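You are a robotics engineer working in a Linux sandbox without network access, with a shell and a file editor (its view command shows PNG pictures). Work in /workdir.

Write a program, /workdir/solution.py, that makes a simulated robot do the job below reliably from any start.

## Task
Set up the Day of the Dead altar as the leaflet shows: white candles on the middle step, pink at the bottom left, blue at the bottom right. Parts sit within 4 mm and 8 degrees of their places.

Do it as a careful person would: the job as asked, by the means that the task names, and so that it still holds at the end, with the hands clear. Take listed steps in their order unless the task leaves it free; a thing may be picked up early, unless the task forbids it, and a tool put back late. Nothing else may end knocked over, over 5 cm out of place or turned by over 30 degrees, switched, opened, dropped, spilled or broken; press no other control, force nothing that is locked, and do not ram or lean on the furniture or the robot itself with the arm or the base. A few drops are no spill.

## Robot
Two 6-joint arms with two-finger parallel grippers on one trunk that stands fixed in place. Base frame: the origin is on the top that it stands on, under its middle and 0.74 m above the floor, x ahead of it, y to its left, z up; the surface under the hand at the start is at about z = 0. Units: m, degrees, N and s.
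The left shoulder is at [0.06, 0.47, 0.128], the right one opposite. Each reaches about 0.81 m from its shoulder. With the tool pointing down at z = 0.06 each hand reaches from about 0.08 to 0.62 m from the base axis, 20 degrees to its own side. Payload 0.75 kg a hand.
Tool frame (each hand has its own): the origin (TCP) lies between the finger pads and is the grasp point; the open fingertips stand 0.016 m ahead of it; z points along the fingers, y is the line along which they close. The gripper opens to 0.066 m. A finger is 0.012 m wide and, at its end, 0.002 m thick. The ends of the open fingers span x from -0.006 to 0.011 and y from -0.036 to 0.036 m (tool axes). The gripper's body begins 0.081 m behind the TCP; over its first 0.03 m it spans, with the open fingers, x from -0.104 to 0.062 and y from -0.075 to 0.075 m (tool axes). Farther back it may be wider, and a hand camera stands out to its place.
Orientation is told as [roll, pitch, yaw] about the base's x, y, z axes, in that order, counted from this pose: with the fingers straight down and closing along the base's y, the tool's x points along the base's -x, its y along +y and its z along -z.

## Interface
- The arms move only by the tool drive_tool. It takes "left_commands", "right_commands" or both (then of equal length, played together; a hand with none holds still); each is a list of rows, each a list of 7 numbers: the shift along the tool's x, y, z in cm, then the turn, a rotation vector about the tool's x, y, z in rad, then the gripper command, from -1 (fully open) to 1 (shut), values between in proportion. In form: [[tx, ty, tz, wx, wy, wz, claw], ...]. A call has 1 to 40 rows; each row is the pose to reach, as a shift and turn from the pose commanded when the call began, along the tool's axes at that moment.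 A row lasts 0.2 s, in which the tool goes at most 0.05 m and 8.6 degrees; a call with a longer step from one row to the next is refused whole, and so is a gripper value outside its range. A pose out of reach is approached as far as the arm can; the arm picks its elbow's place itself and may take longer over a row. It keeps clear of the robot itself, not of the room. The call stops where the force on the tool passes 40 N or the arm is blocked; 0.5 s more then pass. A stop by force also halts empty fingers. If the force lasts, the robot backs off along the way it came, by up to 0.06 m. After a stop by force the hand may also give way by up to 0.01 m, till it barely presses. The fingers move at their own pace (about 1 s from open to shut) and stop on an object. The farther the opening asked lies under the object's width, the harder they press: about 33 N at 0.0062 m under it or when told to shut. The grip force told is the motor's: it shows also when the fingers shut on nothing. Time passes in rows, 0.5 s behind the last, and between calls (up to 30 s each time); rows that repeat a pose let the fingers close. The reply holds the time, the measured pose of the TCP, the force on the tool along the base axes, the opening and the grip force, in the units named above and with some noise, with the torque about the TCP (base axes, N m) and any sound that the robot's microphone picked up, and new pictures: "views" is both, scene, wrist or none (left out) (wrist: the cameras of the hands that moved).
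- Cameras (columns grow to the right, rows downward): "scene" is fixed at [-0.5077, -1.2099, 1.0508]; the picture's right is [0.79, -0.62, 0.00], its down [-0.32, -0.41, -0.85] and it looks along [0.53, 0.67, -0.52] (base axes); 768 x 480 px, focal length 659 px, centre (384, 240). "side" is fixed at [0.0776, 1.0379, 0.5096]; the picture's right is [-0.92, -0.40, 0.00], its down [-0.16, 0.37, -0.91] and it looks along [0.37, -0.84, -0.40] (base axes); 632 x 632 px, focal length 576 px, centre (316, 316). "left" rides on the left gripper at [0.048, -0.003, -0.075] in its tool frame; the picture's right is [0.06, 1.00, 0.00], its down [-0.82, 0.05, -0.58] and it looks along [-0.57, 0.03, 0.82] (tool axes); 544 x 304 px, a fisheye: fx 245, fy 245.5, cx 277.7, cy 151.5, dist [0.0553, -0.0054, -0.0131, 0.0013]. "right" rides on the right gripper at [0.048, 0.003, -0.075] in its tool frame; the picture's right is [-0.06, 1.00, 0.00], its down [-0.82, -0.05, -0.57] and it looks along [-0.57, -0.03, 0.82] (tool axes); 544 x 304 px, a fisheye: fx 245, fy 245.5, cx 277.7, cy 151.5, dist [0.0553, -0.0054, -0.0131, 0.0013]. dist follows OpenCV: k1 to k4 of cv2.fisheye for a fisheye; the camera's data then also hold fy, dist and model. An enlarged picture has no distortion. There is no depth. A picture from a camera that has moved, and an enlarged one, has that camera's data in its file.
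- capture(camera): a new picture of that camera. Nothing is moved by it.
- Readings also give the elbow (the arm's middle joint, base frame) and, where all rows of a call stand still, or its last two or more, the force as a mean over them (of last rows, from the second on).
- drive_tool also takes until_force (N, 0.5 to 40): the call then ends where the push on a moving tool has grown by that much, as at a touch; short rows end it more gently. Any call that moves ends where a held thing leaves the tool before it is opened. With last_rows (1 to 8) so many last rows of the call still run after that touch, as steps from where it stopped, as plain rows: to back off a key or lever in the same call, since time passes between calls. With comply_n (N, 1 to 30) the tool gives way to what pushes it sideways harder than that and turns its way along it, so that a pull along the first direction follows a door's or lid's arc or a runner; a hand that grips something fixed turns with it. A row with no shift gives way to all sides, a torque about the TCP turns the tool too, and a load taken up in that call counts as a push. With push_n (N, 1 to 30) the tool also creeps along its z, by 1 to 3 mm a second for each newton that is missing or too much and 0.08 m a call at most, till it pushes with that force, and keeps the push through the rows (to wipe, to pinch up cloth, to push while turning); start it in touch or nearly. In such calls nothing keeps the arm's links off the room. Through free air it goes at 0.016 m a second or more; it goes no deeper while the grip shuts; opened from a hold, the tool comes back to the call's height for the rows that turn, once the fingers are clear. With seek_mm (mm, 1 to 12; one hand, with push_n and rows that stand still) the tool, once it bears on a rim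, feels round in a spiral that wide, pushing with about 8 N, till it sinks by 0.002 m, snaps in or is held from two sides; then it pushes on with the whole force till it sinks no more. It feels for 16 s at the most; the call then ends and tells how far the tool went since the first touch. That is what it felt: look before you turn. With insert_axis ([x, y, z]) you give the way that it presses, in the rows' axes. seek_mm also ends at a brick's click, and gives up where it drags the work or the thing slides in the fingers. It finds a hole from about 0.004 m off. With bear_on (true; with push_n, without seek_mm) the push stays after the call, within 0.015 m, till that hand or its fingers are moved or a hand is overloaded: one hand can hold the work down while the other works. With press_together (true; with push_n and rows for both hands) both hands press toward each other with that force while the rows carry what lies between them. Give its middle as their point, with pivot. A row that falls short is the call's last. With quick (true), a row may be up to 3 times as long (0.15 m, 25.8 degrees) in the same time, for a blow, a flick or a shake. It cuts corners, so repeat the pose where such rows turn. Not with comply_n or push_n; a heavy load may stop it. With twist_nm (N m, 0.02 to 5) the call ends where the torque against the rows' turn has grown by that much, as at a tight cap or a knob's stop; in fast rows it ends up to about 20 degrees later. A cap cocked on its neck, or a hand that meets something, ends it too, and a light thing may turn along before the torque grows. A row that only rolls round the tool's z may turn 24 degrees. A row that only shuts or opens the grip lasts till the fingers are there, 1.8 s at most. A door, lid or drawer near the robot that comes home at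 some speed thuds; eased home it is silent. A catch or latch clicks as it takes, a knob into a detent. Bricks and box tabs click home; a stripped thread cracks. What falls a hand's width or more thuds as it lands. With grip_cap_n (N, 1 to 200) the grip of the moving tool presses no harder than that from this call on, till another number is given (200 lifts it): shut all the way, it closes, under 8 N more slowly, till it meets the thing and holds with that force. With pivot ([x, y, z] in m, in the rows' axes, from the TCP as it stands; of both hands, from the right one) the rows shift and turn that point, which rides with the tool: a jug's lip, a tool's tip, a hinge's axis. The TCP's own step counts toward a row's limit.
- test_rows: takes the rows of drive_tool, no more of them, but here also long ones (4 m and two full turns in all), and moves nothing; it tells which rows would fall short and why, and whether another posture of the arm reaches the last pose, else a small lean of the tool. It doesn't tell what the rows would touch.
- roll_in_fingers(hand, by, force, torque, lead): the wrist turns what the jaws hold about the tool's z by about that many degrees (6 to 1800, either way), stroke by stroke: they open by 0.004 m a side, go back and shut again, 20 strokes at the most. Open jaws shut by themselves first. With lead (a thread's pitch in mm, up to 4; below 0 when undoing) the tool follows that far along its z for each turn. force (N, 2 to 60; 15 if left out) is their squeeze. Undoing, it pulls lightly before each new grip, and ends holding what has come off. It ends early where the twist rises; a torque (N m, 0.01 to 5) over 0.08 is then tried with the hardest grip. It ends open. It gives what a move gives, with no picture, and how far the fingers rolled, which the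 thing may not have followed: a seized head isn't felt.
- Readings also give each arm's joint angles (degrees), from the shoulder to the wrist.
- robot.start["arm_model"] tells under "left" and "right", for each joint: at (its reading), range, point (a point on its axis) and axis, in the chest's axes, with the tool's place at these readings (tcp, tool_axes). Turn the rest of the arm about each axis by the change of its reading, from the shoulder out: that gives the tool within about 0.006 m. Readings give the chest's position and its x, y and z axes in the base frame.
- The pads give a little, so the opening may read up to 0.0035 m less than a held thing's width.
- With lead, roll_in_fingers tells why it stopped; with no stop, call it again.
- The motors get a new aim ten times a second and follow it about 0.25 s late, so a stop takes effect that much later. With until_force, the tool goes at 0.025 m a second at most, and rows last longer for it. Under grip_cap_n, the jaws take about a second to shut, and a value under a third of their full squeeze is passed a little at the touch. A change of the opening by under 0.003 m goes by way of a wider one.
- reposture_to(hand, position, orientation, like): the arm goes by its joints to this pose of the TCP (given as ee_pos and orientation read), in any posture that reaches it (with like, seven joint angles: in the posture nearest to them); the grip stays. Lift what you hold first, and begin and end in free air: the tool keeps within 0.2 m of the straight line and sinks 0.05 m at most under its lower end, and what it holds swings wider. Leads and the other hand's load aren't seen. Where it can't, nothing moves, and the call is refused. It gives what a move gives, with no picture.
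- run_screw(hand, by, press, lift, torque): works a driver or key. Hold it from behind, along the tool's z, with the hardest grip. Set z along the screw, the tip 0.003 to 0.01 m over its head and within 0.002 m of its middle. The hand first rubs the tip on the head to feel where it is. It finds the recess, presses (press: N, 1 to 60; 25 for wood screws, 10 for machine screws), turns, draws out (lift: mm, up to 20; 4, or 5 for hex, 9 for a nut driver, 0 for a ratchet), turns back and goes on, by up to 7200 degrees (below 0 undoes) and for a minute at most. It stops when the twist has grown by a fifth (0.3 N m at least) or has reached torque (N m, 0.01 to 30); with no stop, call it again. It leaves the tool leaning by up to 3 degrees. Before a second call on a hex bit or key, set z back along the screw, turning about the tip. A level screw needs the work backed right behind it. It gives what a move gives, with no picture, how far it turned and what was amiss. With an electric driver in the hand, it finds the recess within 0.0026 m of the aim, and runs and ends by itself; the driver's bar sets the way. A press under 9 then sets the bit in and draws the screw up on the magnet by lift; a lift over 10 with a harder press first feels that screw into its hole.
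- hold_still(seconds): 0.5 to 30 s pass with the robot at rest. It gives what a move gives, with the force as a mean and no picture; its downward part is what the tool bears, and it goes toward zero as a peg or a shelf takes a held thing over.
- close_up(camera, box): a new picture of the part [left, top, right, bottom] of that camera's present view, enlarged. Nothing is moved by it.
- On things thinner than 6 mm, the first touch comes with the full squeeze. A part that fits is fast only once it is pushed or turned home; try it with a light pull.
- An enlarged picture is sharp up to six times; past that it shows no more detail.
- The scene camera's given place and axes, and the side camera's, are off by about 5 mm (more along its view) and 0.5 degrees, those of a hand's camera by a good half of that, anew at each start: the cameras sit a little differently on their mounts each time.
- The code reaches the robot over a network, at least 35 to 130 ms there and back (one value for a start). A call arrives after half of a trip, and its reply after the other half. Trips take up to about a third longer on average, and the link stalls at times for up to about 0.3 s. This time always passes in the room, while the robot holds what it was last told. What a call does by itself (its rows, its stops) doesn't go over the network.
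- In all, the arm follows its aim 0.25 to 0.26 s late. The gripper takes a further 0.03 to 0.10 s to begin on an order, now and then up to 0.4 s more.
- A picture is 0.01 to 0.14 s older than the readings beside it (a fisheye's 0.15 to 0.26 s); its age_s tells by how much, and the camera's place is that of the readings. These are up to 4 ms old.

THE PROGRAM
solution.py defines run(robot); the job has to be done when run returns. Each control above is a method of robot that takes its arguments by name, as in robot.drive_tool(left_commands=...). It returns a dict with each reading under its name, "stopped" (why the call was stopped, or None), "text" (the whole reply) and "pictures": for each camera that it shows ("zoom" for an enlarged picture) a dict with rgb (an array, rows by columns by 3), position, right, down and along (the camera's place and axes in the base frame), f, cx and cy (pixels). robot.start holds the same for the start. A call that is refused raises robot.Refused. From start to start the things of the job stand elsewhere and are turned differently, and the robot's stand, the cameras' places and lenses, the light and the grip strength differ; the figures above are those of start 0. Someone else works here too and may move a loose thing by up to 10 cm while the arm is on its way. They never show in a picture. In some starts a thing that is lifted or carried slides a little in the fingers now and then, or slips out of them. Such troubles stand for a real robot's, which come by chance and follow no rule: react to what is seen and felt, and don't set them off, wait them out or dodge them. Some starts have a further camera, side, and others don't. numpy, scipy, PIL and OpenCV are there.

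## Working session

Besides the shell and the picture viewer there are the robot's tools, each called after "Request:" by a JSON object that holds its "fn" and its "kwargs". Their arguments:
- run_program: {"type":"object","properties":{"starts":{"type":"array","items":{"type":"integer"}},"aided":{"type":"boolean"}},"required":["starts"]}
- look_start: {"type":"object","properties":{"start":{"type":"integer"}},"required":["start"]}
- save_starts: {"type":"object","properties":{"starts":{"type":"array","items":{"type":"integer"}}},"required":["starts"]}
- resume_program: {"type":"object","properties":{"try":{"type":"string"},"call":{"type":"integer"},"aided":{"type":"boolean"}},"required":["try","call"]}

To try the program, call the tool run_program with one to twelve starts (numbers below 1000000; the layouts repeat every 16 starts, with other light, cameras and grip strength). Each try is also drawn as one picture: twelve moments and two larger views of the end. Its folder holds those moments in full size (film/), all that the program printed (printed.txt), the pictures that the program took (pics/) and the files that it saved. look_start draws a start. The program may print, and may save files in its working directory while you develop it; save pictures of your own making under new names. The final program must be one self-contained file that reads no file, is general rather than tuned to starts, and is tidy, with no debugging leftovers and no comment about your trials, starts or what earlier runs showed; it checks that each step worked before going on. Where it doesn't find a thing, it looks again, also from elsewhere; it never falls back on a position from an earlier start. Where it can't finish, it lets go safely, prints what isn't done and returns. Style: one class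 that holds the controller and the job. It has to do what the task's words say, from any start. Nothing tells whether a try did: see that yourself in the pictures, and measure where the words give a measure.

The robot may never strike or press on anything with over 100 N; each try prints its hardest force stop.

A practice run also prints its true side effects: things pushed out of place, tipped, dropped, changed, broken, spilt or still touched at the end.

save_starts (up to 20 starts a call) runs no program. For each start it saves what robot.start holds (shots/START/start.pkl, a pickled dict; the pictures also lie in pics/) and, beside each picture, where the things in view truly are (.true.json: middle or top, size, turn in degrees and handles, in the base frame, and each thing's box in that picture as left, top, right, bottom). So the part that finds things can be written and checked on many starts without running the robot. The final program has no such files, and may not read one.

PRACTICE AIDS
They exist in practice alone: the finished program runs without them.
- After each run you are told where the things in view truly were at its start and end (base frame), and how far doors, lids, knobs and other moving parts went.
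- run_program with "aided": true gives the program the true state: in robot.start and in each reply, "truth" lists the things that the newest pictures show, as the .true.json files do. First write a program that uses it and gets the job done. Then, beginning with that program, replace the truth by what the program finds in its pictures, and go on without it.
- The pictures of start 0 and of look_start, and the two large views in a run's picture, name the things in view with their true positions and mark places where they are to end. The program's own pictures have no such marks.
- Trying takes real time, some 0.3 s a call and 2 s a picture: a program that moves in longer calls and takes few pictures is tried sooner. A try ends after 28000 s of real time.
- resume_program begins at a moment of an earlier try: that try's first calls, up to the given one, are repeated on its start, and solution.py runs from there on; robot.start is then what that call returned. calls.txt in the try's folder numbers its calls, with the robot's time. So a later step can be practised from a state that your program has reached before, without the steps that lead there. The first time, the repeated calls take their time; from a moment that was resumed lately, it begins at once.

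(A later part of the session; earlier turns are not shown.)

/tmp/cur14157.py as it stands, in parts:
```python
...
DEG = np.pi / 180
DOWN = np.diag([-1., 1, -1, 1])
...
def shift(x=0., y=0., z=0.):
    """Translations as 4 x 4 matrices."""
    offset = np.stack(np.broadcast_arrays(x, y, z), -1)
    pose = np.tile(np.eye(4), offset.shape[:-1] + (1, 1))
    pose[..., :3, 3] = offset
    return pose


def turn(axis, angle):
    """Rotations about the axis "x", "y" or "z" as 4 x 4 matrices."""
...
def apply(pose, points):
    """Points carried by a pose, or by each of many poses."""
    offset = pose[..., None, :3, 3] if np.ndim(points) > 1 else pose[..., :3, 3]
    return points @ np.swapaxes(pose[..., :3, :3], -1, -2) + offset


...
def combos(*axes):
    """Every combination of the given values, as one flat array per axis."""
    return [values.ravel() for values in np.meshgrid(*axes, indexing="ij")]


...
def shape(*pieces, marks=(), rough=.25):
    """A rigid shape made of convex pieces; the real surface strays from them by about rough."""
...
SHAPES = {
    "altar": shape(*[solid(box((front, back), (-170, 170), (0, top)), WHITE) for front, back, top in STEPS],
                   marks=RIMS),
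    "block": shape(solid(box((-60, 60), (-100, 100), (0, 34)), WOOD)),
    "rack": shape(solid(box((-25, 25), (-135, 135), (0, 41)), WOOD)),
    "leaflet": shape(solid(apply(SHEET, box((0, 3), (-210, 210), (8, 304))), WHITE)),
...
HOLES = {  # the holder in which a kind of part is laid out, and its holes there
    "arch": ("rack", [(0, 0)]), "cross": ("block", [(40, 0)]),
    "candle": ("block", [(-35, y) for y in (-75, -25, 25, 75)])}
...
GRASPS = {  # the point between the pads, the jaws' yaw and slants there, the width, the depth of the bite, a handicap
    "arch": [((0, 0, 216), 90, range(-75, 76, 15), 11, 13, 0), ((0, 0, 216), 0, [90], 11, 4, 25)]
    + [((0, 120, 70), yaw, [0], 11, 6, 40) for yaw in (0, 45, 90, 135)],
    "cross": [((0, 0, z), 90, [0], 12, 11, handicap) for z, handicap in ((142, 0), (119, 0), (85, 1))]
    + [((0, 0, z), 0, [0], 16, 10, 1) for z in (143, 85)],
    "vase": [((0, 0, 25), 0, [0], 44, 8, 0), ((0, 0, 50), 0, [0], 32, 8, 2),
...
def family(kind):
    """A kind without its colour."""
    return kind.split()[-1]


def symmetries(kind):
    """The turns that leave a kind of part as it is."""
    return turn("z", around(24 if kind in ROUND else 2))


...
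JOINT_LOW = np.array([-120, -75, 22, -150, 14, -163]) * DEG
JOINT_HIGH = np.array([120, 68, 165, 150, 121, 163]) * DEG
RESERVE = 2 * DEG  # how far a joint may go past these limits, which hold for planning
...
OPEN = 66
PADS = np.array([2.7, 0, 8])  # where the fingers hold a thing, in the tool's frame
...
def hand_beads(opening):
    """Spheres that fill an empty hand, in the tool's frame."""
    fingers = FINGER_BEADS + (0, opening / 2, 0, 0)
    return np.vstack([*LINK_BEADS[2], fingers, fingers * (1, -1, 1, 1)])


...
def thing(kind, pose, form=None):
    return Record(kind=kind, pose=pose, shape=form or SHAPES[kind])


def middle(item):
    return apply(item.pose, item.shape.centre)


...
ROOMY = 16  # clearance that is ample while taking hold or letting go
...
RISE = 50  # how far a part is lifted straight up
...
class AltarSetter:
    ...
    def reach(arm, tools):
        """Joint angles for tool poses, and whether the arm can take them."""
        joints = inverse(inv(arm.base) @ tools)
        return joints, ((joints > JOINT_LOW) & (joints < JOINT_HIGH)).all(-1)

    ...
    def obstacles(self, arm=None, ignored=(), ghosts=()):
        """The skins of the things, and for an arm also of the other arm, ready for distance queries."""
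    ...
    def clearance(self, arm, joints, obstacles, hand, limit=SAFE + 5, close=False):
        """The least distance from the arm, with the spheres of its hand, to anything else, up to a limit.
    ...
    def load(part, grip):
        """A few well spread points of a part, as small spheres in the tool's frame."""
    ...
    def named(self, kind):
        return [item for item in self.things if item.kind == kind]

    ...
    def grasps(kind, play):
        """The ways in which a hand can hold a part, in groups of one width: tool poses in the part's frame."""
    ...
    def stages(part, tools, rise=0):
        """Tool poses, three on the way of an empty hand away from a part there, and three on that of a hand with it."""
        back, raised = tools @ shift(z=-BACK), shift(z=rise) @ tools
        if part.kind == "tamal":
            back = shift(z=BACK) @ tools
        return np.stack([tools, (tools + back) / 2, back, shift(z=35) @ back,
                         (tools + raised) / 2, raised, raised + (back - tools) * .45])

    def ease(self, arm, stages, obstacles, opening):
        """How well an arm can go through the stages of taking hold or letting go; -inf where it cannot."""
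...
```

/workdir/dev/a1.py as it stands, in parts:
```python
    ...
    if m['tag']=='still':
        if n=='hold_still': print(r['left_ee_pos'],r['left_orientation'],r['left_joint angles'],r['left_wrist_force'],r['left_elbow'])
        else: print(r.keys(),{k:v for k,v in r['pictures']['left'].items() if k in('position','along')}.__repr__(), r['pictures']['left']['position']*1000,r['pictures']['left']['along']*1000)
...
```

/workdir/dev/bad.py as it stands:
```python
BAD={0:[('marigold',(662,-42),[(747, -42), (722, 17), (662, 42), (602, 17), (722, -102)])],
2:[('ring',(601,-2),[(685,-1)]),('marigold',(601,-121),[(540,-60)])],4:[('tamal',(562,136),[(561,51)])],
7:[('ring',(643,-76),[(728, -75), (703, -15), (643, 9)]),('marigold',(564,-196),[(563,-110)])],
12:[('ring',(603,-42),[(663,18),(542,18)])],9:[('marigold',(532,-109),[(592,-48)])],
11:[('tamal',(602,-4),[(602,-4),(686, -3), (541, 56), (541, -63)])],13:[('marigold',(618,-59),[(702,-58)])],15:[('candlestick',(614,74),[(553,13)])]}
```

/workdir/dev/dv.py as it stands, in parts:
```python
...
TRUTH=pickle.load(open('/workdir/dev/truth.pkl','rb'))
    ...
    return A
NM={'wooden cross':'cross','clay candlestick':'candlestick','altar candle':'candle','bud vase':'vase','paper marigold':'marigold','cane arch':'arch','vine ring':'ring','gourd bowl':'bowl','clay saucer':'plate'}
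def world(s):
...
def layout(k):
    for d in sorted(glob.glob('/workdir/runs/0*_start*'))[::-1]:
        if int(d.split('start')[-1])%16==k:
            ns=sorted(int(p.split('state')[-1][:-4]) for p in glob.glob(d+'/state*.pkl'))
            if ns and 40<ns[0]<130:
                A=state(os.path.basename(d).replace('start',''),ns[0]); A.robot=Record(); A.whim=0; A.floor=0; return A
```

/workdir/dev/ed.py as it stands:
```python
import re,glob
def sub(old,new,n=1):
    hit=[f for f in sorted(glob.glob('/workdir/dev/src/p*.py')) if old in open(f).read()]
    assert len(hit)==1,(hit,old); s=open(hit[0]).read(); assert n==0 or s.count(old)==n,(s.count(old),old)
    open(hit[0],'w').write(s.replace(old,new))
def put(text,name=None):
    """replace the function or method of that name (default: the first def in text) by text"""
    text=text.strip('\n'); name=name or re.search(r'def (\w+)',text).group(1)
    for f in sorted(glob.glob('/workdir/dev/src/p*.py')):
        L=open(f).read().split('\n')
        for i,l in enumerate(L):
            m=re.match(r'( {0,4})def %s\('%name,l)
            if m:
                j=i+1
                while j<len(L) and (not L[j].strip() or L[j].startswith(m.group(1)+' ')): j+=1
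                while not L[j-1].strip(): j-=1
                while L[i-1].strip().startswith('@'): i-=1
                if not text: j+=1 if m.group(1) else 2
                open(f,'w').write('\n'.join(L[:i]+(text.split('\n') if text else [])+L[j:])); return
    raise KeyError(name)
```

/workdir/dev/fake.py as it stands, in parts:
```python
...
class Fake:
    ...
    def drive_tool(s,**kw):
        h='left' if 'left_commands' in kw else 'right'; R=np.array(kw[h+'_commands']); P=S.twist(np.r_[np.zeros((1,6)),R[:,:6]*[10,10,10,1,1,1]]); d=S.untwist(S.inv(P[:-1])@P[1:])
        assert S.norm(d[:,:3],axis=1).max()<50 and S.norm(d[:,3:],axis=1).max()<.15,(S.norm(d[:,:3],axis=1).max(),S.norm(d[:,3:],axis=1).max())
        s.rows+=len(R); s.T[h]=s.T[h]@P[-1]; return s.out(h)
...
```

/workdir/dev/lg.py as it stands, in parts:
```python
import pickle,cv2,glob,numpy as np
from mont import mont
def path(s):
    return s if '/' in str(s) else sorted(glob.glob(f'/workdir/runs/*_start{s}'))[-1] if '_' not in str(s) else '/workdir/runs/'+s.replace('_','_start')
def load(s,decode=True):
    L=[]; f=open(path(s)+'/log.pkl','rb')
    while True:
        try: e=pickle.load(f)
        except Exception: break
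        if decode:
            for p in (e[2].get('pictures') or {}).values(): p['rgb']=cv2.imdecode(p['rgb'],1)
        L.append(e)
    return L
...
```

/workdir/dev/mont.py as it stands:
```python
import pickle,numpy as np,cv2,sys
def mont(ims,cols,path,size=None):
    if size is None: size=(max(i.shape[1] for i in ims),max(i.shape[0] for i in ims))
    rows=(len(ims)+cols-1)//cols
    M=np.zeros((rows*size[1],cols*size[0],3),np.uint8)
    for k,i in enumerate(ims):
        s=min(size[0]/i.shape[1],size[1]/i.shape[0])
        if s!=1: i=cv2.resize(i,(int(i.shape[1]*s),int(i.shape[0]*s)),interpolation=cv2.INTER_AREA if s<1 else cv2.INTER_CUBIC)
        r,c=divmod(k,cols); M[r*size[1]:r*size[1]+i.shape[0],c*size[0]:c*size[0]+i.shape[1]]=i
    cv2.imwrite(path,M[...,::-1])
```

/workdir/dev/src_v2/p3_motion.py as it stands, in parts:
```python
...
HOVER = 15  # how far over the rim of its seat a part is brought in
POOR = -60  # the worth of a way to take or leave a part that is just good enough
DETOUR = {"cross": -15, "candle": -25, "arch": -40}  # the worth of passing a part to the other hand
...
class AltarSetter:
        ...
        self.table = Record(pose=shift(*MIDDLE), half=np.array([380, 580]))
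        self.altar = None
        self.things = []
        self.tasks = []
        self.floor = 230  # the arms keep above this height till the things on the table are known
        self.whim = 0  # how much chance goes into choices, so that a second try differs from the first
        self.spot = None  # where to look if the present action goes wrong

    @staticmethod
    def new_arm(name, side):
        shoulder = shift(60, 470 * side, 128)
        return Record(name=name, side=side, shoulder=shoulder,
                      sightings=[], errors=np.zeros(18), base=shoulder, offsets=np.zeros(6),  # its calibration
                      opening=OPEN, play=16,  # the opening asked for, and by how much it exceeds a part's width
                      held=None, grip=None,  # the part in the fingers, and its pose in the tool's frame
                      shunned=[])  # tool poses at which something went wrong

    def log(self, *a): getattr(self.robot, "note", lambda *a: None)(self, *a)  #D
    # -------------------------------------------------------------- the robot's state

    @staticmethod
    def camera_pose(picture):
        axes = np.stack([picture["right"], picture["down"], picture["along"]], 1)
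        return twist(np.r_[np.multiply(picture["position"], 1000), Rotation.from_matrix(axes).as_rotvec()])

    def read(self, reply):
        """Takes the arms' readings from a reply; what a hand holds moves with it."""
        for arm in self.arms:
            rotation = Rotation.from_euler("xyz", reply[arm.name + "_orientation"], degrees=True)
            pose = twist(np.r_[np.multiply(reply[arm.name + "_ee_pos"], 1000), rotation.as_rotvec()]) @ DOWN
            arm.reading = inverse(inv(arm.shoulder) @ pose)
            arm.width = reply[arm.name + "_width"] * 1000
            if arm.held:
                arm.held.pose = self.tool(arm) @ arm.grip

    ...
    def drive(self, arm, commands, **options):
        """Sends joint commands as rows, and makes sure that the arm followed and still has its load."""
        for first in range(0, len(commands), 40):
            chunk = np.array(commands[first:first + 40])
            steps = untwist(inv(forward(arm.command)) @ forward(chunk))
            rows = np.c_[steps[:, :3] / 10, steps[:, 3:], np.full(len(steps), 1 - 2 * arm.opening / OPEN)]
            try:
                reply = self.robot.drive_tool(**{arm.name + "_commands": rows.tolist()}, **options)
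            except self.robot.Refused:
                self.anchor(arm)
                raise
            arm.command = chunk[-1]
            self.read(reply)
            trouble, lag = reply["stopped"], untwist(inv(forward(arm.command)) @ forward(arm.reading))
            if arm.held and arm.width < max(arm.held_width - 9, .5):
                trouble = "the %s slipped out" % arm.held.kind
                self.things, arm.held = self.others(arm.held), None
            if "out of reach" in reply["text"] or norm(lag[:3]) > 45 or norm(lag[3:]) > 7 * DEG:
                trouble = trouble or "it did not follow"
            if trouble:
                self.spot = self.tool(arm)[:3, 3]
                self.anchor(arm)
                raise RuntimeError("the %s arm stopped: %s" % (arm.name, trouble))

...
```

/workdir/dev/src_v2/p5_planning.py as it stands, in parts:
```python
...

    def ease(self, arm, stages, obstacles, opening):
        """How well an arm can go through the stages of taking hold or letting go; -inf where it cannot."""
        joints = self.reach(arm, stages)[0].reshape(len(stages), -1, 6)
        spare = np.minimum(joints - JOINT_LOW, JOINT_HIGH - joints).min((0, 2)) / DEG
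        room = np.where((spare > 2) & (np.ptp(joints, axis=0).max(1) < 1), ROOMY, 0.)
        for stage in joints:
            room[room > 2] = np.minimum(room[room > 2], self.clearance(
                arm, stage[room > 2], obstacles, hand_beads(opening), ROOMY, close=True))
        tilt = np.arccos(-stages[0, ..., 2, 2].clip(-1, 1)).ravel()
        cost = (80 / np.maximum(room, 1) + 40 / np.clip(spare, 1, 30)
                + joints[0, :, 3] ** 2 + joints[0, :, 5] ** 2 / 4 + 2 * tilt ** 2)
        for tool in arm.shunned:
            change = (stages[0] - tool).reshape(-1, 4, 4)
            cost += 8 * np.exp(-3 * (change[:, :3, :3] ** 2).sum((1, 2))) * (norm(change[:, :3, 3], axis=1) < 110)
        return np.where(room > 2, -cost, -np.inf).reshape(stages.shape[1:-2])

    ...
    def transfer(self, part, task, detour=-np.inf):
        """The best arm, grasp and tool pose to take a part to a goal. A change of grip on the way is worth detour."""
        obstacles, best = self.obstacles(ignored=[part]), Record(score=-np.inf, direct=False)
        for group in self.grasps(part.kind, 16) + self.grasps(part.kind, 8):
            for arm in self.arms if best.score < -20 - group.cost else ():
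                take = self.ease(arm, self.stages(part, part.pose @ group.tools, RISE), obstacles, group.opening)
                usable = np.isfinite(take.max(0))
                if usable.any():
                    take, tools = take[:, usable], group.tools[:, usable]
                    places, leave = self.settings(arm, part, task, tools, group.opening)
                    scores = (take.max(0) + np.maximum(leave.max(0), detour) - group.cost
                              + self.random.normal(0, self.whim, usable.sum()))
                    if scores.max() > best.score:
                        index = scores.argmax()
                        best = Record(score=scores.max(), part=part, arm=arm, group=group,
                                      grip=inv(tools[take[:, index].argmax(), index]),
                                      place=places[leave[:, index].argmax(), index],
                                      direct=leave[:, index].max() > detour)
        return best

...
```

```bash
cd /workdir/dev; cat > ex1.py <<'E'
from dv import *
for s in (11,4):
    A=layout(s); part=A.named('tamal')[0]
    print(s,part.pose[:3,0],[(t.kind,middle(t).round()) for t in A.things if norm(middle(t)-middle(part))<330])
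    ob=A.obstacles(ignored=[part])
    for play in (16,8):
      for i,g in enumerate(A.grasps('tamal',play)):
        for arm in A.arms:
            T=(part.pose@g.tools).reshape(-1,4,4); J=A.reach(arm,A.stages(part,T,RISE))[0]
            sp=np.minimum(J-JOINT_LOW,JOINT_HIGH-J)/DEG; ok=sp[0].min(1)>0; T,J,sp=T[ok],J[:,ok],sp[:,ok]
            if not len(T): continue
            C=np.array([A.clearance(arm,j,ob,hand_beads(g.opening),ROOMY,close=True) for j in J])
            for k in np.flatnonzero(C[0]>0): print(play,i,g.cost,arm.name,'tilt %.0f'%(np.arccos(-T[k,2,2])/DEG),'spare',sp[:,k].min(1).round(1),sp[:,k].min(0).argmin(),'clear',C[:,k].round(1))
E
python - < ex1.py; ls /workdir/runs/026_start91/pics | sed -n 20,32p
```

```text
11 [ 1.   -0.06 -0.  ] [('altar', array([368.,  70.,  47.])), ('block', array([ 445., -236.,   17.])), ('cross', array([ 485., -236.,   83.])), ('blue candle', array([ 411., -210.,   52.])), ('white candle', array([ 412., -160.,   53.])), ('white candle', array([ 410., -260.,   53.])), ('marigold', array([ 603., -221.,   12.])), ('tamal', array([602.,  -4.,  11.]))]
16 7 31.0 right tilt 41 spare [ 3.8  4.7  1.7 -2.   4.7  0.3 -2. ] 2 clear [ 5.2 16.  16.  16.  16.  16.  16. ]
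16 10 31.0 left tilt 51 spare [ 6.   7.8  9.2 10.5  7.9  9.4 10.2] 1 clear [ 0.1  7.9 16.  16.   9.7 16.  16. ]
16 16 41.0 left tilt 41 spare [ 9.2 10.7 11.7 11.4 10.8 11.9 12.3] 1 clear [ 0.8  1.6  2.4 16.   1.4  4.2 16. ]
8 2 16.0 left tilt 62 spare [2.  4.2 6.1 8.4 4.4 6.5 7.9] 1 clear [ 0.6  6.7  6.8 16.   6.8  6.9 12.6]
8 2 16.0 left tilt 53 spare [4.9 6.7 8.2 9.6 6.9 8.4 9.3] 1 clear [ 0.5  1.   1.5 16.   0.7  3.5 16. ]
8 7 35.0 right tilt 41 spare [ 3.8  4.7  1.7 -2.   4.7  0.3 -2. ] 2 clear [ 5.2 16.  16.  16.  16.  16.  16. ]
8 10 35.0 left tilt 51 spare [ 6.   7.8  9.2 10.5  7.9  9.4 10.2] 1 clear [ 0.1  7.9 16.  16.   9.7 16.  16. ]
8 16 45.0 left tilt 41 spare [ 9.2 10.7 11.7 11.4 10.8 11.9 12.3] 1 clear [ 0.8  1.6  2.4 16.   1.4  4.2 16. ]
4 [-0.87  0.5   0.  ] [('altar', array([369., 117.,  47.])), ('rack', array([519., 440.,  20.])), ('arch', array([518., 439., 115.])), ('white candle', array([ 420., -132.,   53.])), ('marigold', array([446., -96.,  32.])), ('tamal', array([562., 136.,  11.])), ('candlestick', array([325., 308.,  21.]))]
16 7 31.0 left tilt 14 spare [ 9.5  8.6  2.3 -2.   8.1  0.2 -2. ] 2 clear [10.4 14.  16.  16.  14.1 16.  16. ]
16 7 31.0 left tilt 18 spare [15.3 16.2 16.8 11.1 16.3 16.8 13.6] 2 clear [ 2.1 11.6 15.5 16.  11.7 16.  16. ]
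16 7 31.0 left tilt 18 spare [14.2 15.1 15.6  8.3 15.2 15.6 11.1] 2 clear [ 2.4 11.  15.  16.  11.2 16.  16. ]
16 7 31.0 left tilt 25 spare [ 3.6 -2.  -2.  -2.  -2.  -2.  -2. ] 2 clear [ 0.6 16.  16.  16.  16.  16.  16. ]
16 7 31.0 left tilt 14 spare [ 8.1  5.3 -2.  -2.   4.7 -2.  -2. ] 2 clear [10.7 13.4 16.  16.  13.6 16.  16. ]
16 10 31.0 left tilt 22 spare [ 4.7 -0.6 -2.  -2.  -1.6 -2.  -2. ] 2 clear [ 5.5  9.6  9.4 16.   9.5  9.8 13.3]
16 10 31.0 left tilt 32 spare [11.6 12.7 13.5 10.  12.8 13.6 12.3] 2 clear [ 0.1  7.6 11.1 16.   8.3 12.6 16. ]
16 10 31.0 left tilt 32 spare [10.9 12.  12.6  6.8 12.1 12.7  9.5] 2 clear [ 2.7  9.  12.  16.   8.9 13.7 16. ]
16 10 31.0 left tilt 22 spare [ 0.8 -2.  -2.  -2.  -2.  -2.  -2. ] 2 clear [ 6.   7.7  7.7 16.   7.1  7.5 11.9]
16 13 41.0 left tilt 10 spare [12.4 12.9  9.7 -2.  12.9  8.3  1. ] 2 clear [11.5 16.  16.  16.  16.  16.  16. ]
16 13 41.0 left tilt 15 spare [ 9.3 10.1 11.1 10.5 10.2 11.3 12.2] 5 clear [ 2.7 16.  16.  16.  16.  16.  16. ]
16 16 41.0 left tilt 14 spare [10.3 10.5  5.1 -2.  10.   3.4 -2. ] 2 clear [ 1.4  4.7 12.3 16.   5.9 13.3 16. ]
16 16 41.0 left tilt 18 spare [ 4.6 -2.  -2.  -2.  -2.  -2.  -2. ] 2 clear [ 0.7  9.9 12.5 16.  10.3 13.2 16. ]
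16 16 41.0 left tilt 14 spare [ 8.   5.  -2.  -2.   4.3 -2.  -2. ] 2 clear [ 3.3  4.4 11.4 16.   5.5 11.4 16. ]
8 5 19.0 left tilt 24 spare [16.  17.1 17.9 15.6 17.3 18.  17.7] 2 clear [ 0.3 12.9 16.  16.  15.  16.  16. ]
8 7 35.0 left tilt 14 spare [ 9.5  8.6  2.3 -2.   8.1  0.2 -2. ] 2 clear [12.5 16.  16.  16.  16.  16.  16. ]
8 7 35.0 left tilt 25 spare [ 5.8  3.3 -2.  -2.   2.6 -2.  -2. ] 2 clear [ 3.1 16.  16.  16.  16.  16.  16. ]
8 7 35.0 left tilt 18 spare [15.3 16.2 16.8 11.1 16.3 16.8 13.6] 2 clear [ 5.2 13.5 16.  16.  13.6 16.  16. ]
8 7 35.0 left tilt 18 spare [14.2 15.1 15.6  8.3 15.2 15.6 11.1] 2 clear [ 5.5 13.  16.  16.  13.1 16.  16. ]
8 7 35.0 left tilt 25 spare [ 3.6 -2.  -2.  -2.  -2.  -2.  -2. ] 2 clear [ 3.7 16.  16.  16.  16.  16.  16. ]
8 7 35.0 left tilt 14 spare [ 8.1  5.3 -2.  -2.   4.7 -2.  -2. ] 2 clear [12.8 15.5 16.  16.  15.7 16.  16. ]
8 8 41.0 left tilt 29 spare [13.6 14.8 15.5 12.4 14.9 15.6 14.6] 2 clear [ 0.4 16.  16.  16.  16.  16.  16. ]
8 8 41.0 left tilt 24 spare [20.8 22.1 23.2 24.2 22.3 23.4 24.1] 1 clear [ 2.1  7.8 13.2 16.   9.2 15.3 16. ]
8 8 41.0 left tilt 24 spare [19.9 21.2 22.3 23.2 21.4 22.5 23.1] 1 clear [ 2.9 10.1 12.8 16.  10.3 14.8 16. ]
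8 8 41.0 left tilt 29 spare [12.3 13.4 14.1  9.3 13.5 14.1 11.8] 2 clear [ 1. 16. 16. 16. 16. 16. 16.]
8 10 35.0 left tilt 22 spare [ 4.7 -0.6 -2.  -2.  -1.6 -2.  -2. ] 2 clear [ 8.6 13.4 13.  16.  13.4 13.6 15.8]
8 10 35.0 left tilt 32 spare [11.6 12.7 13.5 10.  12.8 13.6 12.3] 2 clear [ 0.1 10.8 14.9 16.  11.8 16.  16. ]
8 10 35.0 left tilt 33 spare [ 4.1  3.3 -2.  -2.   2.7 -2.  -2. ] 2 clear [ 0.9 16.  16.  16.  16.  16.  16. ]
8 10 35.0 left tilt 32 spare [10.9 12.  12.6  6.8 12.1 12.7  9.5] 2 clear [ 2.7 12.4 15.7 16.  12.8 16.  16. ]
8 10 35.0 left tilt 22 spare [ 0.8 -2.  -2.  -2.  -2.  -2.  -2. ] 2 clear [ 9.6 11.7 11.1 16.  11.1 11.3 14.1]
8 13 45.0 left tilt 10 spare [12.4 12.9  9.7 -2.  12.9  8.3  1. ] 2 clear [12.1 16.  16.  16.  16.  16.  16. ]
8 13 45.0 left tilt 15 spare [ 9.3 10.1 11.1 10.5 10.2 11.3 12.2] 5 clear [ 3.5 16.  16.  16.  16.  16.  16. ]
8 16 45.0 left tilt 14 spare [10.3 10.5  5.1 -2.  10.   3.4 -2. ] 2 clear [ 1.8  5.4 13.2 16.   6.4 14.  16. ]
8 16 45.0 left tilt 18 spare [ 4.6 -2.  -2.  -2.  -2.  -2.  -2. ] 2 clear [ 1.5 10.6 13.1 16.  11.1 13.8 16. ]
8 16 45.0 left tilt 14 spare [ 8.   5.  -2.  -2.   4.3 -2.  -2. ] 2 clear [ 4.2  5.  12.3 16.   6.  12.3 16. ]
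024_zoom.png
027_zoom.json
027_zoom.png
030_zoom.json
030_zoom.png
032_zoom.json
032_zoom.png
035_zoom.json
035_zoom.png
037_zoom.json
037_zoom.png
040_zoom.json
040_zoom.png
```

```bash
cd /workdir/dev; python - <<'E'
import pickle
s=pickle.load(open('/workdir/shots/0/start.pkl','rb'))
m=s['arm_model']['left']
for j in m['joints'] if 'joints' in m else m: print(j)
E
cat > dist.py <<'E'
from dv import *
# displacement of things that no hand touched, from the aided logs
for d in sorted(glob.glob('/workdir/runs/02[3-8]_start*')+glob.glob('/workdir/runs/01[678]_start*')+glob.glob('/workdir/runs/039*')):
    run=os.path.basename(d).replace('start','')
    try: L=lg.load(run,False)
    except Exception as e: continue
    T0=L[0][2].get('truth')
    if not T0: continue
    T0=T0 if isinstance(T0,list) else T0.get('things')
    start=[(t['name'],np.array(t['centre'])*1000,t.get('turn',t.get('yaw'))) for t in T0]
    if run.endswith('348'): print(T0[0])
    break
print(T0[0])
E
python - < dist.py
```

```text
at
range
point
axis
slides
tcp
tool_axes
{'name': 'wooden cross', 'centre': [0.46, -0.274, 0.084], 'size': [0.08, 0.012, 0.155], 'yaw': -62.0, 'tilt': 0, 'foot_top_z': [0.006, 0.161]}
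```

```bash
cd /workdir/dev; python - <<'E'
import pickle
s=pickle.load(open('/workdir/shots/0/start.pkl','rb'))
print(s['arm_model']['left']['range'])
E
cat > dist.py <<'E'
from dv import *
for d in sorted(glob.glob('/workdir/runs/02[3-8]_start*')+glob.glob('/workdir/runs/01[678]_start*')+glob.glob('/workdir/runs/039*')):
    run=os.path.basename(d).replace('start','')
    try: L=lg.load(run,False)
    except Exception as e: continue
    if not L[0][2].get('truth'): continue
    start=TRUTH[int(run.split('_')[1])%16]; seen={}
    for n,(_,kw,r) in enumerate(L):
        for t in r.get('truth') or []:
            for i,s in enumerate(start):
                v=(np.array(t['centre'])-s['centre'])*1000
                if t['name']==s['name'] and 15<norm(v[:2])<105 and abs(v[2])<2 and abs(t['yaw']-s['yaw'])<4 and i not in seen and s['name']!='altar candle': seen[i]='%d %s %s by %s %.0f'%(n,NM[s['name']],np.round(np.array(s['centre'][:2])*1000),v[:2].round(),norm(v))
    print(run,int(run.split('_')[1])%16,'; '.join(seen.values()))
E
timeout 550 python - < dist.py | cut -c1-200
```

```text
[[-175.0, 175.0], [-104.0, 70.0], [0.0, 0.0], [2.0, 178.0], [-175.0, 175.0], [-105.0, 126.0], [-175.0, 175.0]]
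016_32 0 
016_34 2 171 vase [217. 536.] by [21. 81.] 84
016_35 3 
016_36 4 
016_37 5 
016_38 6 
016_41 9 
016_42 10 
016_44 12 
016_45 13 
016_46 14 
016_47 15 
017_32 0 
017_33 1 
017_36 4 257 bowl [ 311. -339.] by [-61.   8.] 62
017_37 5 
017_38 6 
017_39 7 
017_40 8 
017_45 13 
018_48 0 132 vase [407. 502.] by [-50. -83.] 97
018_49 1 247 candlestick [193. 366.] by [-65. -25.] 70
018_50 2 
018_51 3 166 vase [489. 268.] by [-12. -11.] 16
018_53 5 
018_55 7 
018_58 10 
018_59 11 
023_60 12 
023_61 13 
023_62 14 
023_63 15 63 candlestick [611.  77.] by [-63. -21.] 66
023_64 0 
023_65 1 
023_66 2 
023_67 3 
023_68 4 
023_69 5 
023_70 6 
023_71 7 
024_72 8 
024_73 9 
024_74 10 
024_75 11 
024_76 12 
024_77 13 
024_78 14 
024_79 15 
024_80 0 144 vase [407. 502.] by [40. 53.] 66
024_81 1 
024_82 2 
024_83 3 337 candlestick [139. 580.] by [ 64. -34.] 72
025_74 10 
026_63 15 233 bowl [ 227. -357.] by [ 36. -89.] 96
026_84 4 170 vase [292. 506.] by [-72. -33.] 79
026_85 5 199 ring [134. 260.] by [-60.  79.] 99
026_86 6 
026_87 7 
026_88 8 
026_89 9 
026_90 10 
026_91 11 
026_92 12 
026_93 13 
026_94 14 
027_88 8 
028_100 4 300 candlestick [423. 613.] by [95. -4.] 95
028_101 5 
028_102 6 81 candlestick [493. 129.] by [ 20. -50.] 54
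028_103 7 
028_104 8 
028_105 9 
028_106 10 
028_95 15 
028_96 0 
028_97 1 
028_98 2 
028_99 3 
039_348 12 
```

```bash
cd /workdir/dev; cat > elb.py <<'E'
from dv import *
R=[]
for d in sorted(glob.glob('/workdir/runs/02[3-8]_start*')+glob.glob('/workdir/runs/01[4678]_start*')):
    run=os.path.basename(d).replace('start','')
    try: L=lg.load(run,False)
    except Exception as e: continue
    lo=min((r[s+'_joint angles'][3],n,s) for n,(_,kw,r) in enumerate(L) if 'left_joint angles' in r for s in('left','right'))
    hi=max((r[s+'_joint angles'][1],n,s) for n,(_,kw,r) in enumerate(L) if 'left_joint angles' in r for s in('left','right'))
    R.append((lo,hi,run))
    for n,(_,kw,r) in enumerate(L):
        if 'out of reach' in r.get('text',''): print(run,n,r['text'][:160].replace('\n',' '),r['left_joint angles'] if 'left_commands' in kw else r['right_joint angles'])
print([(r[0][0],r[2]) for r in sorted(R)[:12]]); print([(r[1][0],r[2]) for r in sorted(R,key=lambda r:-r[1][0])[:8]])
E
timeout 550 python - < elb.py | cut -c1-330 | tail -20; grep -n "reach(" src/*.py | cut -c1-170
```

```text
016_45 511 time: 1022.2 left_ee_pos: [0.2107, 0.6212, 0.3525] left_orientation: [44.2, -17.4, 40.3] left_wrist_force: [1.3, 0.4, -4.2] left_wrist_torque: [0.01, 0.01, 0.01 [175.3, -87.2, 0.0, 104.2, 58.7, 125.9, -85.9]
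016_45 514 time: 1029.9 left_ee_pos: [0.2106, 0.6216, 0.3528] left_orientation: [44.1, -17.7, 40.6] left_wrist_force: [-1.0, -1.0, 0.3] left_wrist_torque: [0.1, 0.09, 0.07 [175.2, -87.1, 0.0, 104.1, 58.7, 125.9, -85.5]
016_45 516 time: 1031.6 left_ee_pos: [0.2106, 0.6216, 0.3528] left_orientation: [44.1, -17.9, 40.7] left_wrist_force: [1.8, -0.9, -1.2] left_wrist_torque: [0.01, 0.04, 0.0 [175.2, -87.1, 0.0, 104.1, 58.8, 125.9, -85.3]
016_45 519 time: 1035.8 left_ee_pos: [0.2112, 0.6217, 0.3529] left_orientation: [44.0, -18.0, 40.5] left_wrist_force: [-1.3, -0.8, -2.7] left_wrist_torque: [0.13, 0.12, 0. [175.2, -87.1, 0.0, 104.1, 59.0, 126.0, -85.2]
016_45 521 time: 1037.5 left_ee_pos: [0.2112, 0.6217, 0.3529] left_orientation: [44.0, -18.0, 40.5] left_wrist_force: [0.5, 0.2, -2.2] left_wrist_torque: [0.08, 0.02, 0.04 [175.2, -87.0, 0.0, 104.1, 59.0, 126.0, -85.2]
016_45 523 time: 1040.4 left_ee_pos: [0.2107, 0.6219, 0.3533] left_orientation: [44.1, -18.0, 40.5] left_wrist_force: [-0.1, -0.3, 2.9] left_wrist_torque: [0.08, 0.05, 0.0 [175.2, -87.0, 0.0, 104.1, 59.0, 125.9, -85.2]
016_45 525 time: 1042.1 left_ee_pos: [0.2108, 0.6219, 0.3533] left_orientation: [44.1, -18.2, 40.7] left_wrist_force: [1.3, 1.0, -1.9] left_wrist_torque: [0.04, 0.02, -0.0 [175.2, -87.0, 0.0, 104.1, 59.0, 125.9, -85.0]
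016_45 527 time: 1044.5 left_ee_pos: [0.2108, 0.6218, 0.3533] left_orientation: [44.0, -18.3, 40.7] left_wrist_force: [0.4, 0.2, 1.4] left_wrist_torque: [0.09, 0.08, 0.01] [175.2, -87.0, 0.0, 104.1, 59.0, 125.9, -84.9]
016_45 529 time: 1046.2 left_ee_pos: [0.211, 0.6219, 0.3533] left_orientation: [44.0, -18.4, 40.7] left_wrist_force: [0.3, 0.0, -1.0] left_wrist_torque: [0.07, 0.03, 0.06] [175.2, -87.0, 0.0, 104.1, 59.1, 125.9, -84.8]
016_45 531 time: 1047.8 left_ee_pos: [0.211, 0.622, 0.3534] left_orientation: [44.0, -18.4, 40.7] left_wrist_force: [0.4, -1.0, -2.1] left_wrist_torque: [0.04, 0.03, 0.03] [175.2, -87.0, 0.0, 104.1, 59.2, 125.9, -84.8]
016_45 533 time: 1049.5 left_ee_pos: [0.2111, 0.622, 0.3536] left_orientation: [43.9, -18.5, 40.8] left_wrist_force: [1.0, -0.6, -1.6] left_wrist_torque: [0.07, 0.07, 0.09 [175.2, -87.0, 0.0, 104.1, 59.2, 125.9, -84.7]
016_45 535 time: 1051.2 left_ee_pos: [0.2111, 0.622, 0.3536] left_orientation: [43.8, -18.7, 41.0] left_wrist_force: [0.6, -0.8, -0.6] left_wrist_torque: [0.03, -0.02, 0.0 [175.2, -86.9, 0.0, 104.1, 59.2, 125.9, -84.3]
016_45 537 time: 1052.9 left_ee_pos: [0.2111, 0.622, 0.3536] left_orientation: [43.8, -18.8, 41.1] left_wrist_force: [-0.2, -0.2, -1.7] left_wrist_torque: [0.05, 0.03, 0.0 [175.2, -86.9, 0.0, 104.1, 59.2, 125.9, -84.3]
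018_51 355 time: 944.9 left_ee_pos: [0.3239, 0.0133, 0.1694] left_orientation: [3.5, -6.5, -27.9] left_wrist_force: [-2.5, 4.5, -0.7] left_wrist_torque: [-0.04, -0.09, -0. [78.9, 8.4, 0.0, 68.3, -11.9, 58.6, -90.7]
026_86 457 time: 1164.3 left_ee_pos: [0.1982, 0.5766, 0.053] left_orientation: [0.8, 33.3, -42.4] left_wrist_force: [3.0, 0.9, 4.6] left_wrist_torque: [-0.19, 0.36, 0.15]  [-8.0, -9.5, 0.0, 145.0, -27.6, 69.1, -35.0]
028_96 187 time: 483.5 left_ee_pos: [0.2047, 0.1862, 0.2506] left_orientation: [33.5, 12.0, 117.8] left_wrist_force: [0.4, 0.1, 0.1] left_wrist_torque: [-0.02, -0.05, 0.02 [94.9, 52.6, 0.0, 42.3, -32.9, 89.2, 95.3]
028_96 200 time: 523.5 left_ee_pos: [0.2536, 0.0874, 0.2348] left_orientation: [1.0, -31.8, 178.0] left_wrist_force: [-4.3, 5.2, -3.3] left_wrist_torque: [-0.05, -0.13, 0. [94.9, 52.8, 0.0, 41.6, -32.8, 88.9, 95.1]
028_99 282 time: 718.9 left_ee_pos: [0.3289, 0.0114, 0.1695] left_orientation: [3.2, -5.0, -27.2] left_wrist_force: [-3.9, 6.7, -2.7] left_wrist_torque: [-0.08, -0.13, -0. [70.3, 1.0, 0.0, 75.6, 7.2, 50.1, -59.9]
[(13.2, '028_102'), (13.3, '023_69'), (15.9, '016_38'), (17.2, '018_51'), (17.3, '028_99'), (17.8, '016_34'), (17.8, '024_77'), (18.4, '023_67'), (18.5, '026_86'), (18.6, '028_101'), (18.7, '026_85'), (18.8, '026_93')]
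[(68.3, '016_32'), (67.6, '023_64'), (67.0, '017_32'), (66.5, '018_48'), (66.5, '028_96'), (64.3, '016_41'), (64.3, '024_75'), (64.1, '026_91')]
src/p3_motion.py:83:    def reach(arm, tools):
src/p3_motion.py:181:            target = self.reach(arm, shift(z=14 * (count % 11)) @ arm.base @ forward(near) @ twist(step))[0]
src/p3_motion.py:261:        self.follow(arm, np.clip(self.reach(arm, np.array(poses[1:]))[0], JOINT_LOW - RESERVE, JOINT_HIGH + RESERVE))
src/p5_planning.py:6:        joints, able = self.reach(arm, sights @ turn("y", GAZE) @ shift(*-arm.mount[:3, 3]))
src/p5_planning.py:65:        joints = self.reach(arm, stages)[0].reshape(len(stages), -1, 6)
src/p5_planning.py:137:                offer = self.reach(giver, pose @ inv(giver.grip))[0]
src/p5_planning.py:139:                approach = self.reach(taker, self.stages(part, pose @ tool))[0]
src/p6_handling.py:6:        joints = self.reach(arm, np.array([*passing, *self.stages(part, tool, task.depth + HOVER)[[3, 0, 6]]]))[0]
src/p6_handling.py:23:            self.travel(arm, self.reach(arm, tool)[0])
src/p6_handling.py:26:        self.travel(arm, self.reach(arm, tool)[0])
src/p6_handling.py:56:        if not self.reach(arm, self.stages(part, tool))[1].all():
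src/p6_handling.py:104:        self.travel(taker, self.reach(taker, plan.part.pose @ inv(plan.grip) @ shift(z=-BACK))[0])
```

```bash
cd /workdir/dev; python - <<'E'
from ed import *
put('''
    @staticmethod
    @cache
    def grasps(kind, play, fine=False):
        """The ways in which a hand can hold a part, in groups of one width: tool poses in the part's frame."""
        groups, skin = [], cKDTree(SHAPES[kind].skin)
        tilts = np.arange(-170, 190, 10 / 3 if fine else 10)
        swivels = (0, -10, 10) if fine and family(kind) not in HOLES else [0]
        for point, yaw, slants, width, bite, handicap in GRASPS[family(kind)]:
            swivel, slant, tilt, flip = np.radians(combos(swivels, slants, tilts, (0, 180) if point[1] else [0]))
            tools = (turn("z", swivel) @ shift(*point) @ turn("z", yaw * DEG) @ turn("x", slant) @ turn("y", tilt)
                     @ turn("z", flip) @ DOWN @ shift(-PADS[0], 0, bite - 16))
            opening = min(width + play, OPEN)
            hand = hand_beads(opening)
            tools = tools[(skin.query(apply(tools, hand[:, :3]))[0] - hand[:, 3]).min(1) > 1]
            groups.append(Record(tools=symmetries(kind)[:, None] @ tools, cost=handicap + (16 - play) / 2, width=width,
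                                 opening=opening))
        return groups
''')
sub('''    def ease(self, arm, stages, obstacles, opening):
        """How well an arm can go through the stages of taking hold or letting go; -inf where it cannot."""
        joints = self.reach(arm, stages)[0].reshape(len(stages), -1, 6)
        spare = np.minimum(joints - JOINT_LOW, JOINT_HIGH - joints).min((0, 2)) / DEG
''','''    def ease(self, arm, stages, obstacles, opening, loose=()):
        """How well an arm can go through the stages of taking hold or letting go; -inf where it cannot.

        The outstretched arm may fall short of the loose stages.
        """
        joints = self.reach(arm, stages)[0].reshape(len(stages), -1, 6)
        lowest = np.tile(JOINT_LOW, (len(stages), 1, 1))
        lowest[list(loose), 0, 2] -= 2.1 * RESERVE
        spare = np.minimum(joints - lowest, JOINT_HIGH - joints).min((0, 2)) / DEG
''')
put('''
    def takings(self, arm, part, group, obstacles):
        """How well an arm can lift a part by each of a group of grasps."""
        tools = part.pose @ group.tools
        able, scores = self.reach(arm, tools)[1], np.full(tools.shape[:2], -np.inf)
        if able.any():
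            scores[able] = self.ease(arm, self.stages(part, tools[able], RISE), obstacles, group.opening, (2, 3, 5, 6))
        return scores

    def access(self, part, ghosts=()):
        """How well a hand can take hold of a part, also if further things stand about."""
        obstacles = self.obstacles(ignored=[part], ghosts=ghosts)
        return max(self.takings(arm, part, group, obstacles).max() - group.cost
                   for arm in self.arms for group in self.grasps(part.kind, 8))
''','access')
sub('''        for group in self.grasps(part.kind, 16) + self.grasps(part.kind, 8):
''','''        fine = self.access(part) < AWKWARD
        for group in self.grasps(part.kind, 16, fine) + self.grasps(part.kind, 8, fine):
''')
sub('''take = self.ease(arm, self.stages(part, part.pose @ group.tools, RISE), obstacles, group.opening)''','''take = self.takings(arm, part, group, obstacles)''')
sub('''POOR = -60 ''','''AWKWARD = -35  # where the best way to take a part is worth less, a finer choice of grasps is tried
POOR = -60 ''')
E
cat > amap3.py <<'E'
from dv import *
from bad import BAD
for s in [int(a) for a in sys.argv[1:]]:
    A=layout(s); dressing=[thing(t.kind,t.goal) for t in A.tasks]
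    for kind,c,spots in BAD[s]:
        part=min(A.named(kind),key=lambda p:norm(middle(p)[:2]-c)); p0=part.pose; c=middle(part)[:2]
        last=max(i for i,t in enumerate(A.tasks) if t.kind==part.kind)
        for sp in [tuple(c.round().tolist())]+spots:
            part.pose=shift(*(sp-c))@p0; r=[]; t=time.time()
            for G in ([],dressing[:last]):
                ob=A.obstacles(ignored=[part],ghosts=G)
                for fine in (False,True): r.append(max(A.takings(arm,part,g,ob).max()-g.cost for arm in A.arms for g in A.grasps(kind,8,fine)))
            print(s,kind,sp,np.round(r),'d',[int(norm(sp-a.base[:2,3])) for a in A.arms],'%.0f s'%(time.time()-t),part.pose[:3,2] if kind=='marigold' else '',flush=True)
        part.pose=p0
E
(timeout 560 python - 0 2 4 7 < amap3.py > /tmp/am1.txt 2>&1) & timeout 560 python - 12 9 11 13 15 < amap3.py > /tmp/am2.txt 2>&1; wait; cat /tmp/am1.txt /tmp/am2.txt
```

```text
0 marigold (662.0, -42.0) [-28. -22. -28. -22.] d [792, 740] 1 s [0.99 0.01 0.16]
0 marigold (747, -42) [-inf -inf -inf -inf] d [858, 810] 0 s [0.99 0.01 0.16]
0 marigold (722, 17) [-inf -inf -inf -inf] d [803, 823] 0 s [0.99 0.01 0.16]
0 marigold (662, 42) [-29. -24. -inf -inf] d [740, 792] 1 s [0.99 0.01 0.16]
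0 marigold (602, 17) [-23. -23. -inf -inf] d [708, 730] 2 s [0.99 0.01 0.16]
0 marigold (722, -102) [-inf -inf -inf -inf] d [876, 758] 0 s [0.99 0.01 0.16]
2 ring (601.0, -2.0) [-40. -37. -47. -42.] d [716, 713] 5 s 
2 ring (685, -1) [-inf -inf -inf -inf] d [781, 780] 0 s 
2 marigold (601.0, -121.0) [-15. -13. -15. -13.] d [799, 642] 3 s [-0.24 -0.96  0.17]
2 marigold (540, -60) [-inf -79. -inf -79.] d [713, 629] 3 s [-0.24 -0.96  0.17]
4 tamal (562.0, 136.0) [-53. -30. -70. -35.] d [602, 785] 5 s 
4 tamal (561, 51) [-inf -58. -inf -inf] d [652, 721] 3 s 
7 ring (643.0, -76.0) [-31. -17. -31. -20.] d [798, 703] 4 s 
7 ring (728, -75) [-inf -63. -inf -63.] d [861, 775] 0 s 
7 ring (703, -15) [-inf -inf -inf -inf] d [804, 787] 0 s 
7 ring (643, 9) [-41. -40. -inf -inf] d [742, 754] 2 s 
7 marigold (564.0, -196.0) [-13. -12. -13. -12.] d [834, 573] 4 s [0.06 0.98 0.2 ]
7 marigold (563, -110) [-inf -34. -inf -34.] d [767, 618] 3 s [0.06 0.98 0.2 ]
12 ring (603.0, -42.0) [-21. -18. -21. -18.] d [744, 689] 6 s 
12 ring (663, 18) [-inf -inf -inf -inf] d [752, 774] 1 s 
12 ring (542, 18) [-inf -58. -inf -58.] d [659, 684] 8 s 
9 marigold (532.0, -109.0) [-15. -15. -15. -15.] d [746, 593] 6 s [0.   0.98 0.2 ]
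9 marigold (592, -48) [-inf -29. -inf -29.] d [742, 678] 2 s [0.   0.98 0.2 ]
11 tamal (602.0, -4.0) [-69. -65. -69. -65.] d [720, 714] 3 s 
11 tamal (602, -4) [-69. -65. -69. -65.] d [720, 714] 2 s 
11 tamal (686, -3) [-inf -inf -inf -inf] d [784, 781] 0 s 
11 tamal (541, 56) [-inf -inf -inf -inf] d [634, 712] 4 s 
11 tamal (541, -63) [-64. -59. -72. -59.] d [718, 630] 4 s 
13 marigold (618.0, -59.0) [-15. -14. -15. -14.] d [768, 693] 1 s [-0.91  0.37  0.18]
13 marigold (702, -58) [-inf -inf -inf -inf] d [831, 762] 0 s [-0.91  0.37  0.18]
15 candlestick (614.0, 74.0) [-13. -12. -20. -16.] d [681, 776] 4 s 
15 candlestick (553, 13) [-inf -inf -inf -inf] d [672, 690] 5 s 
```

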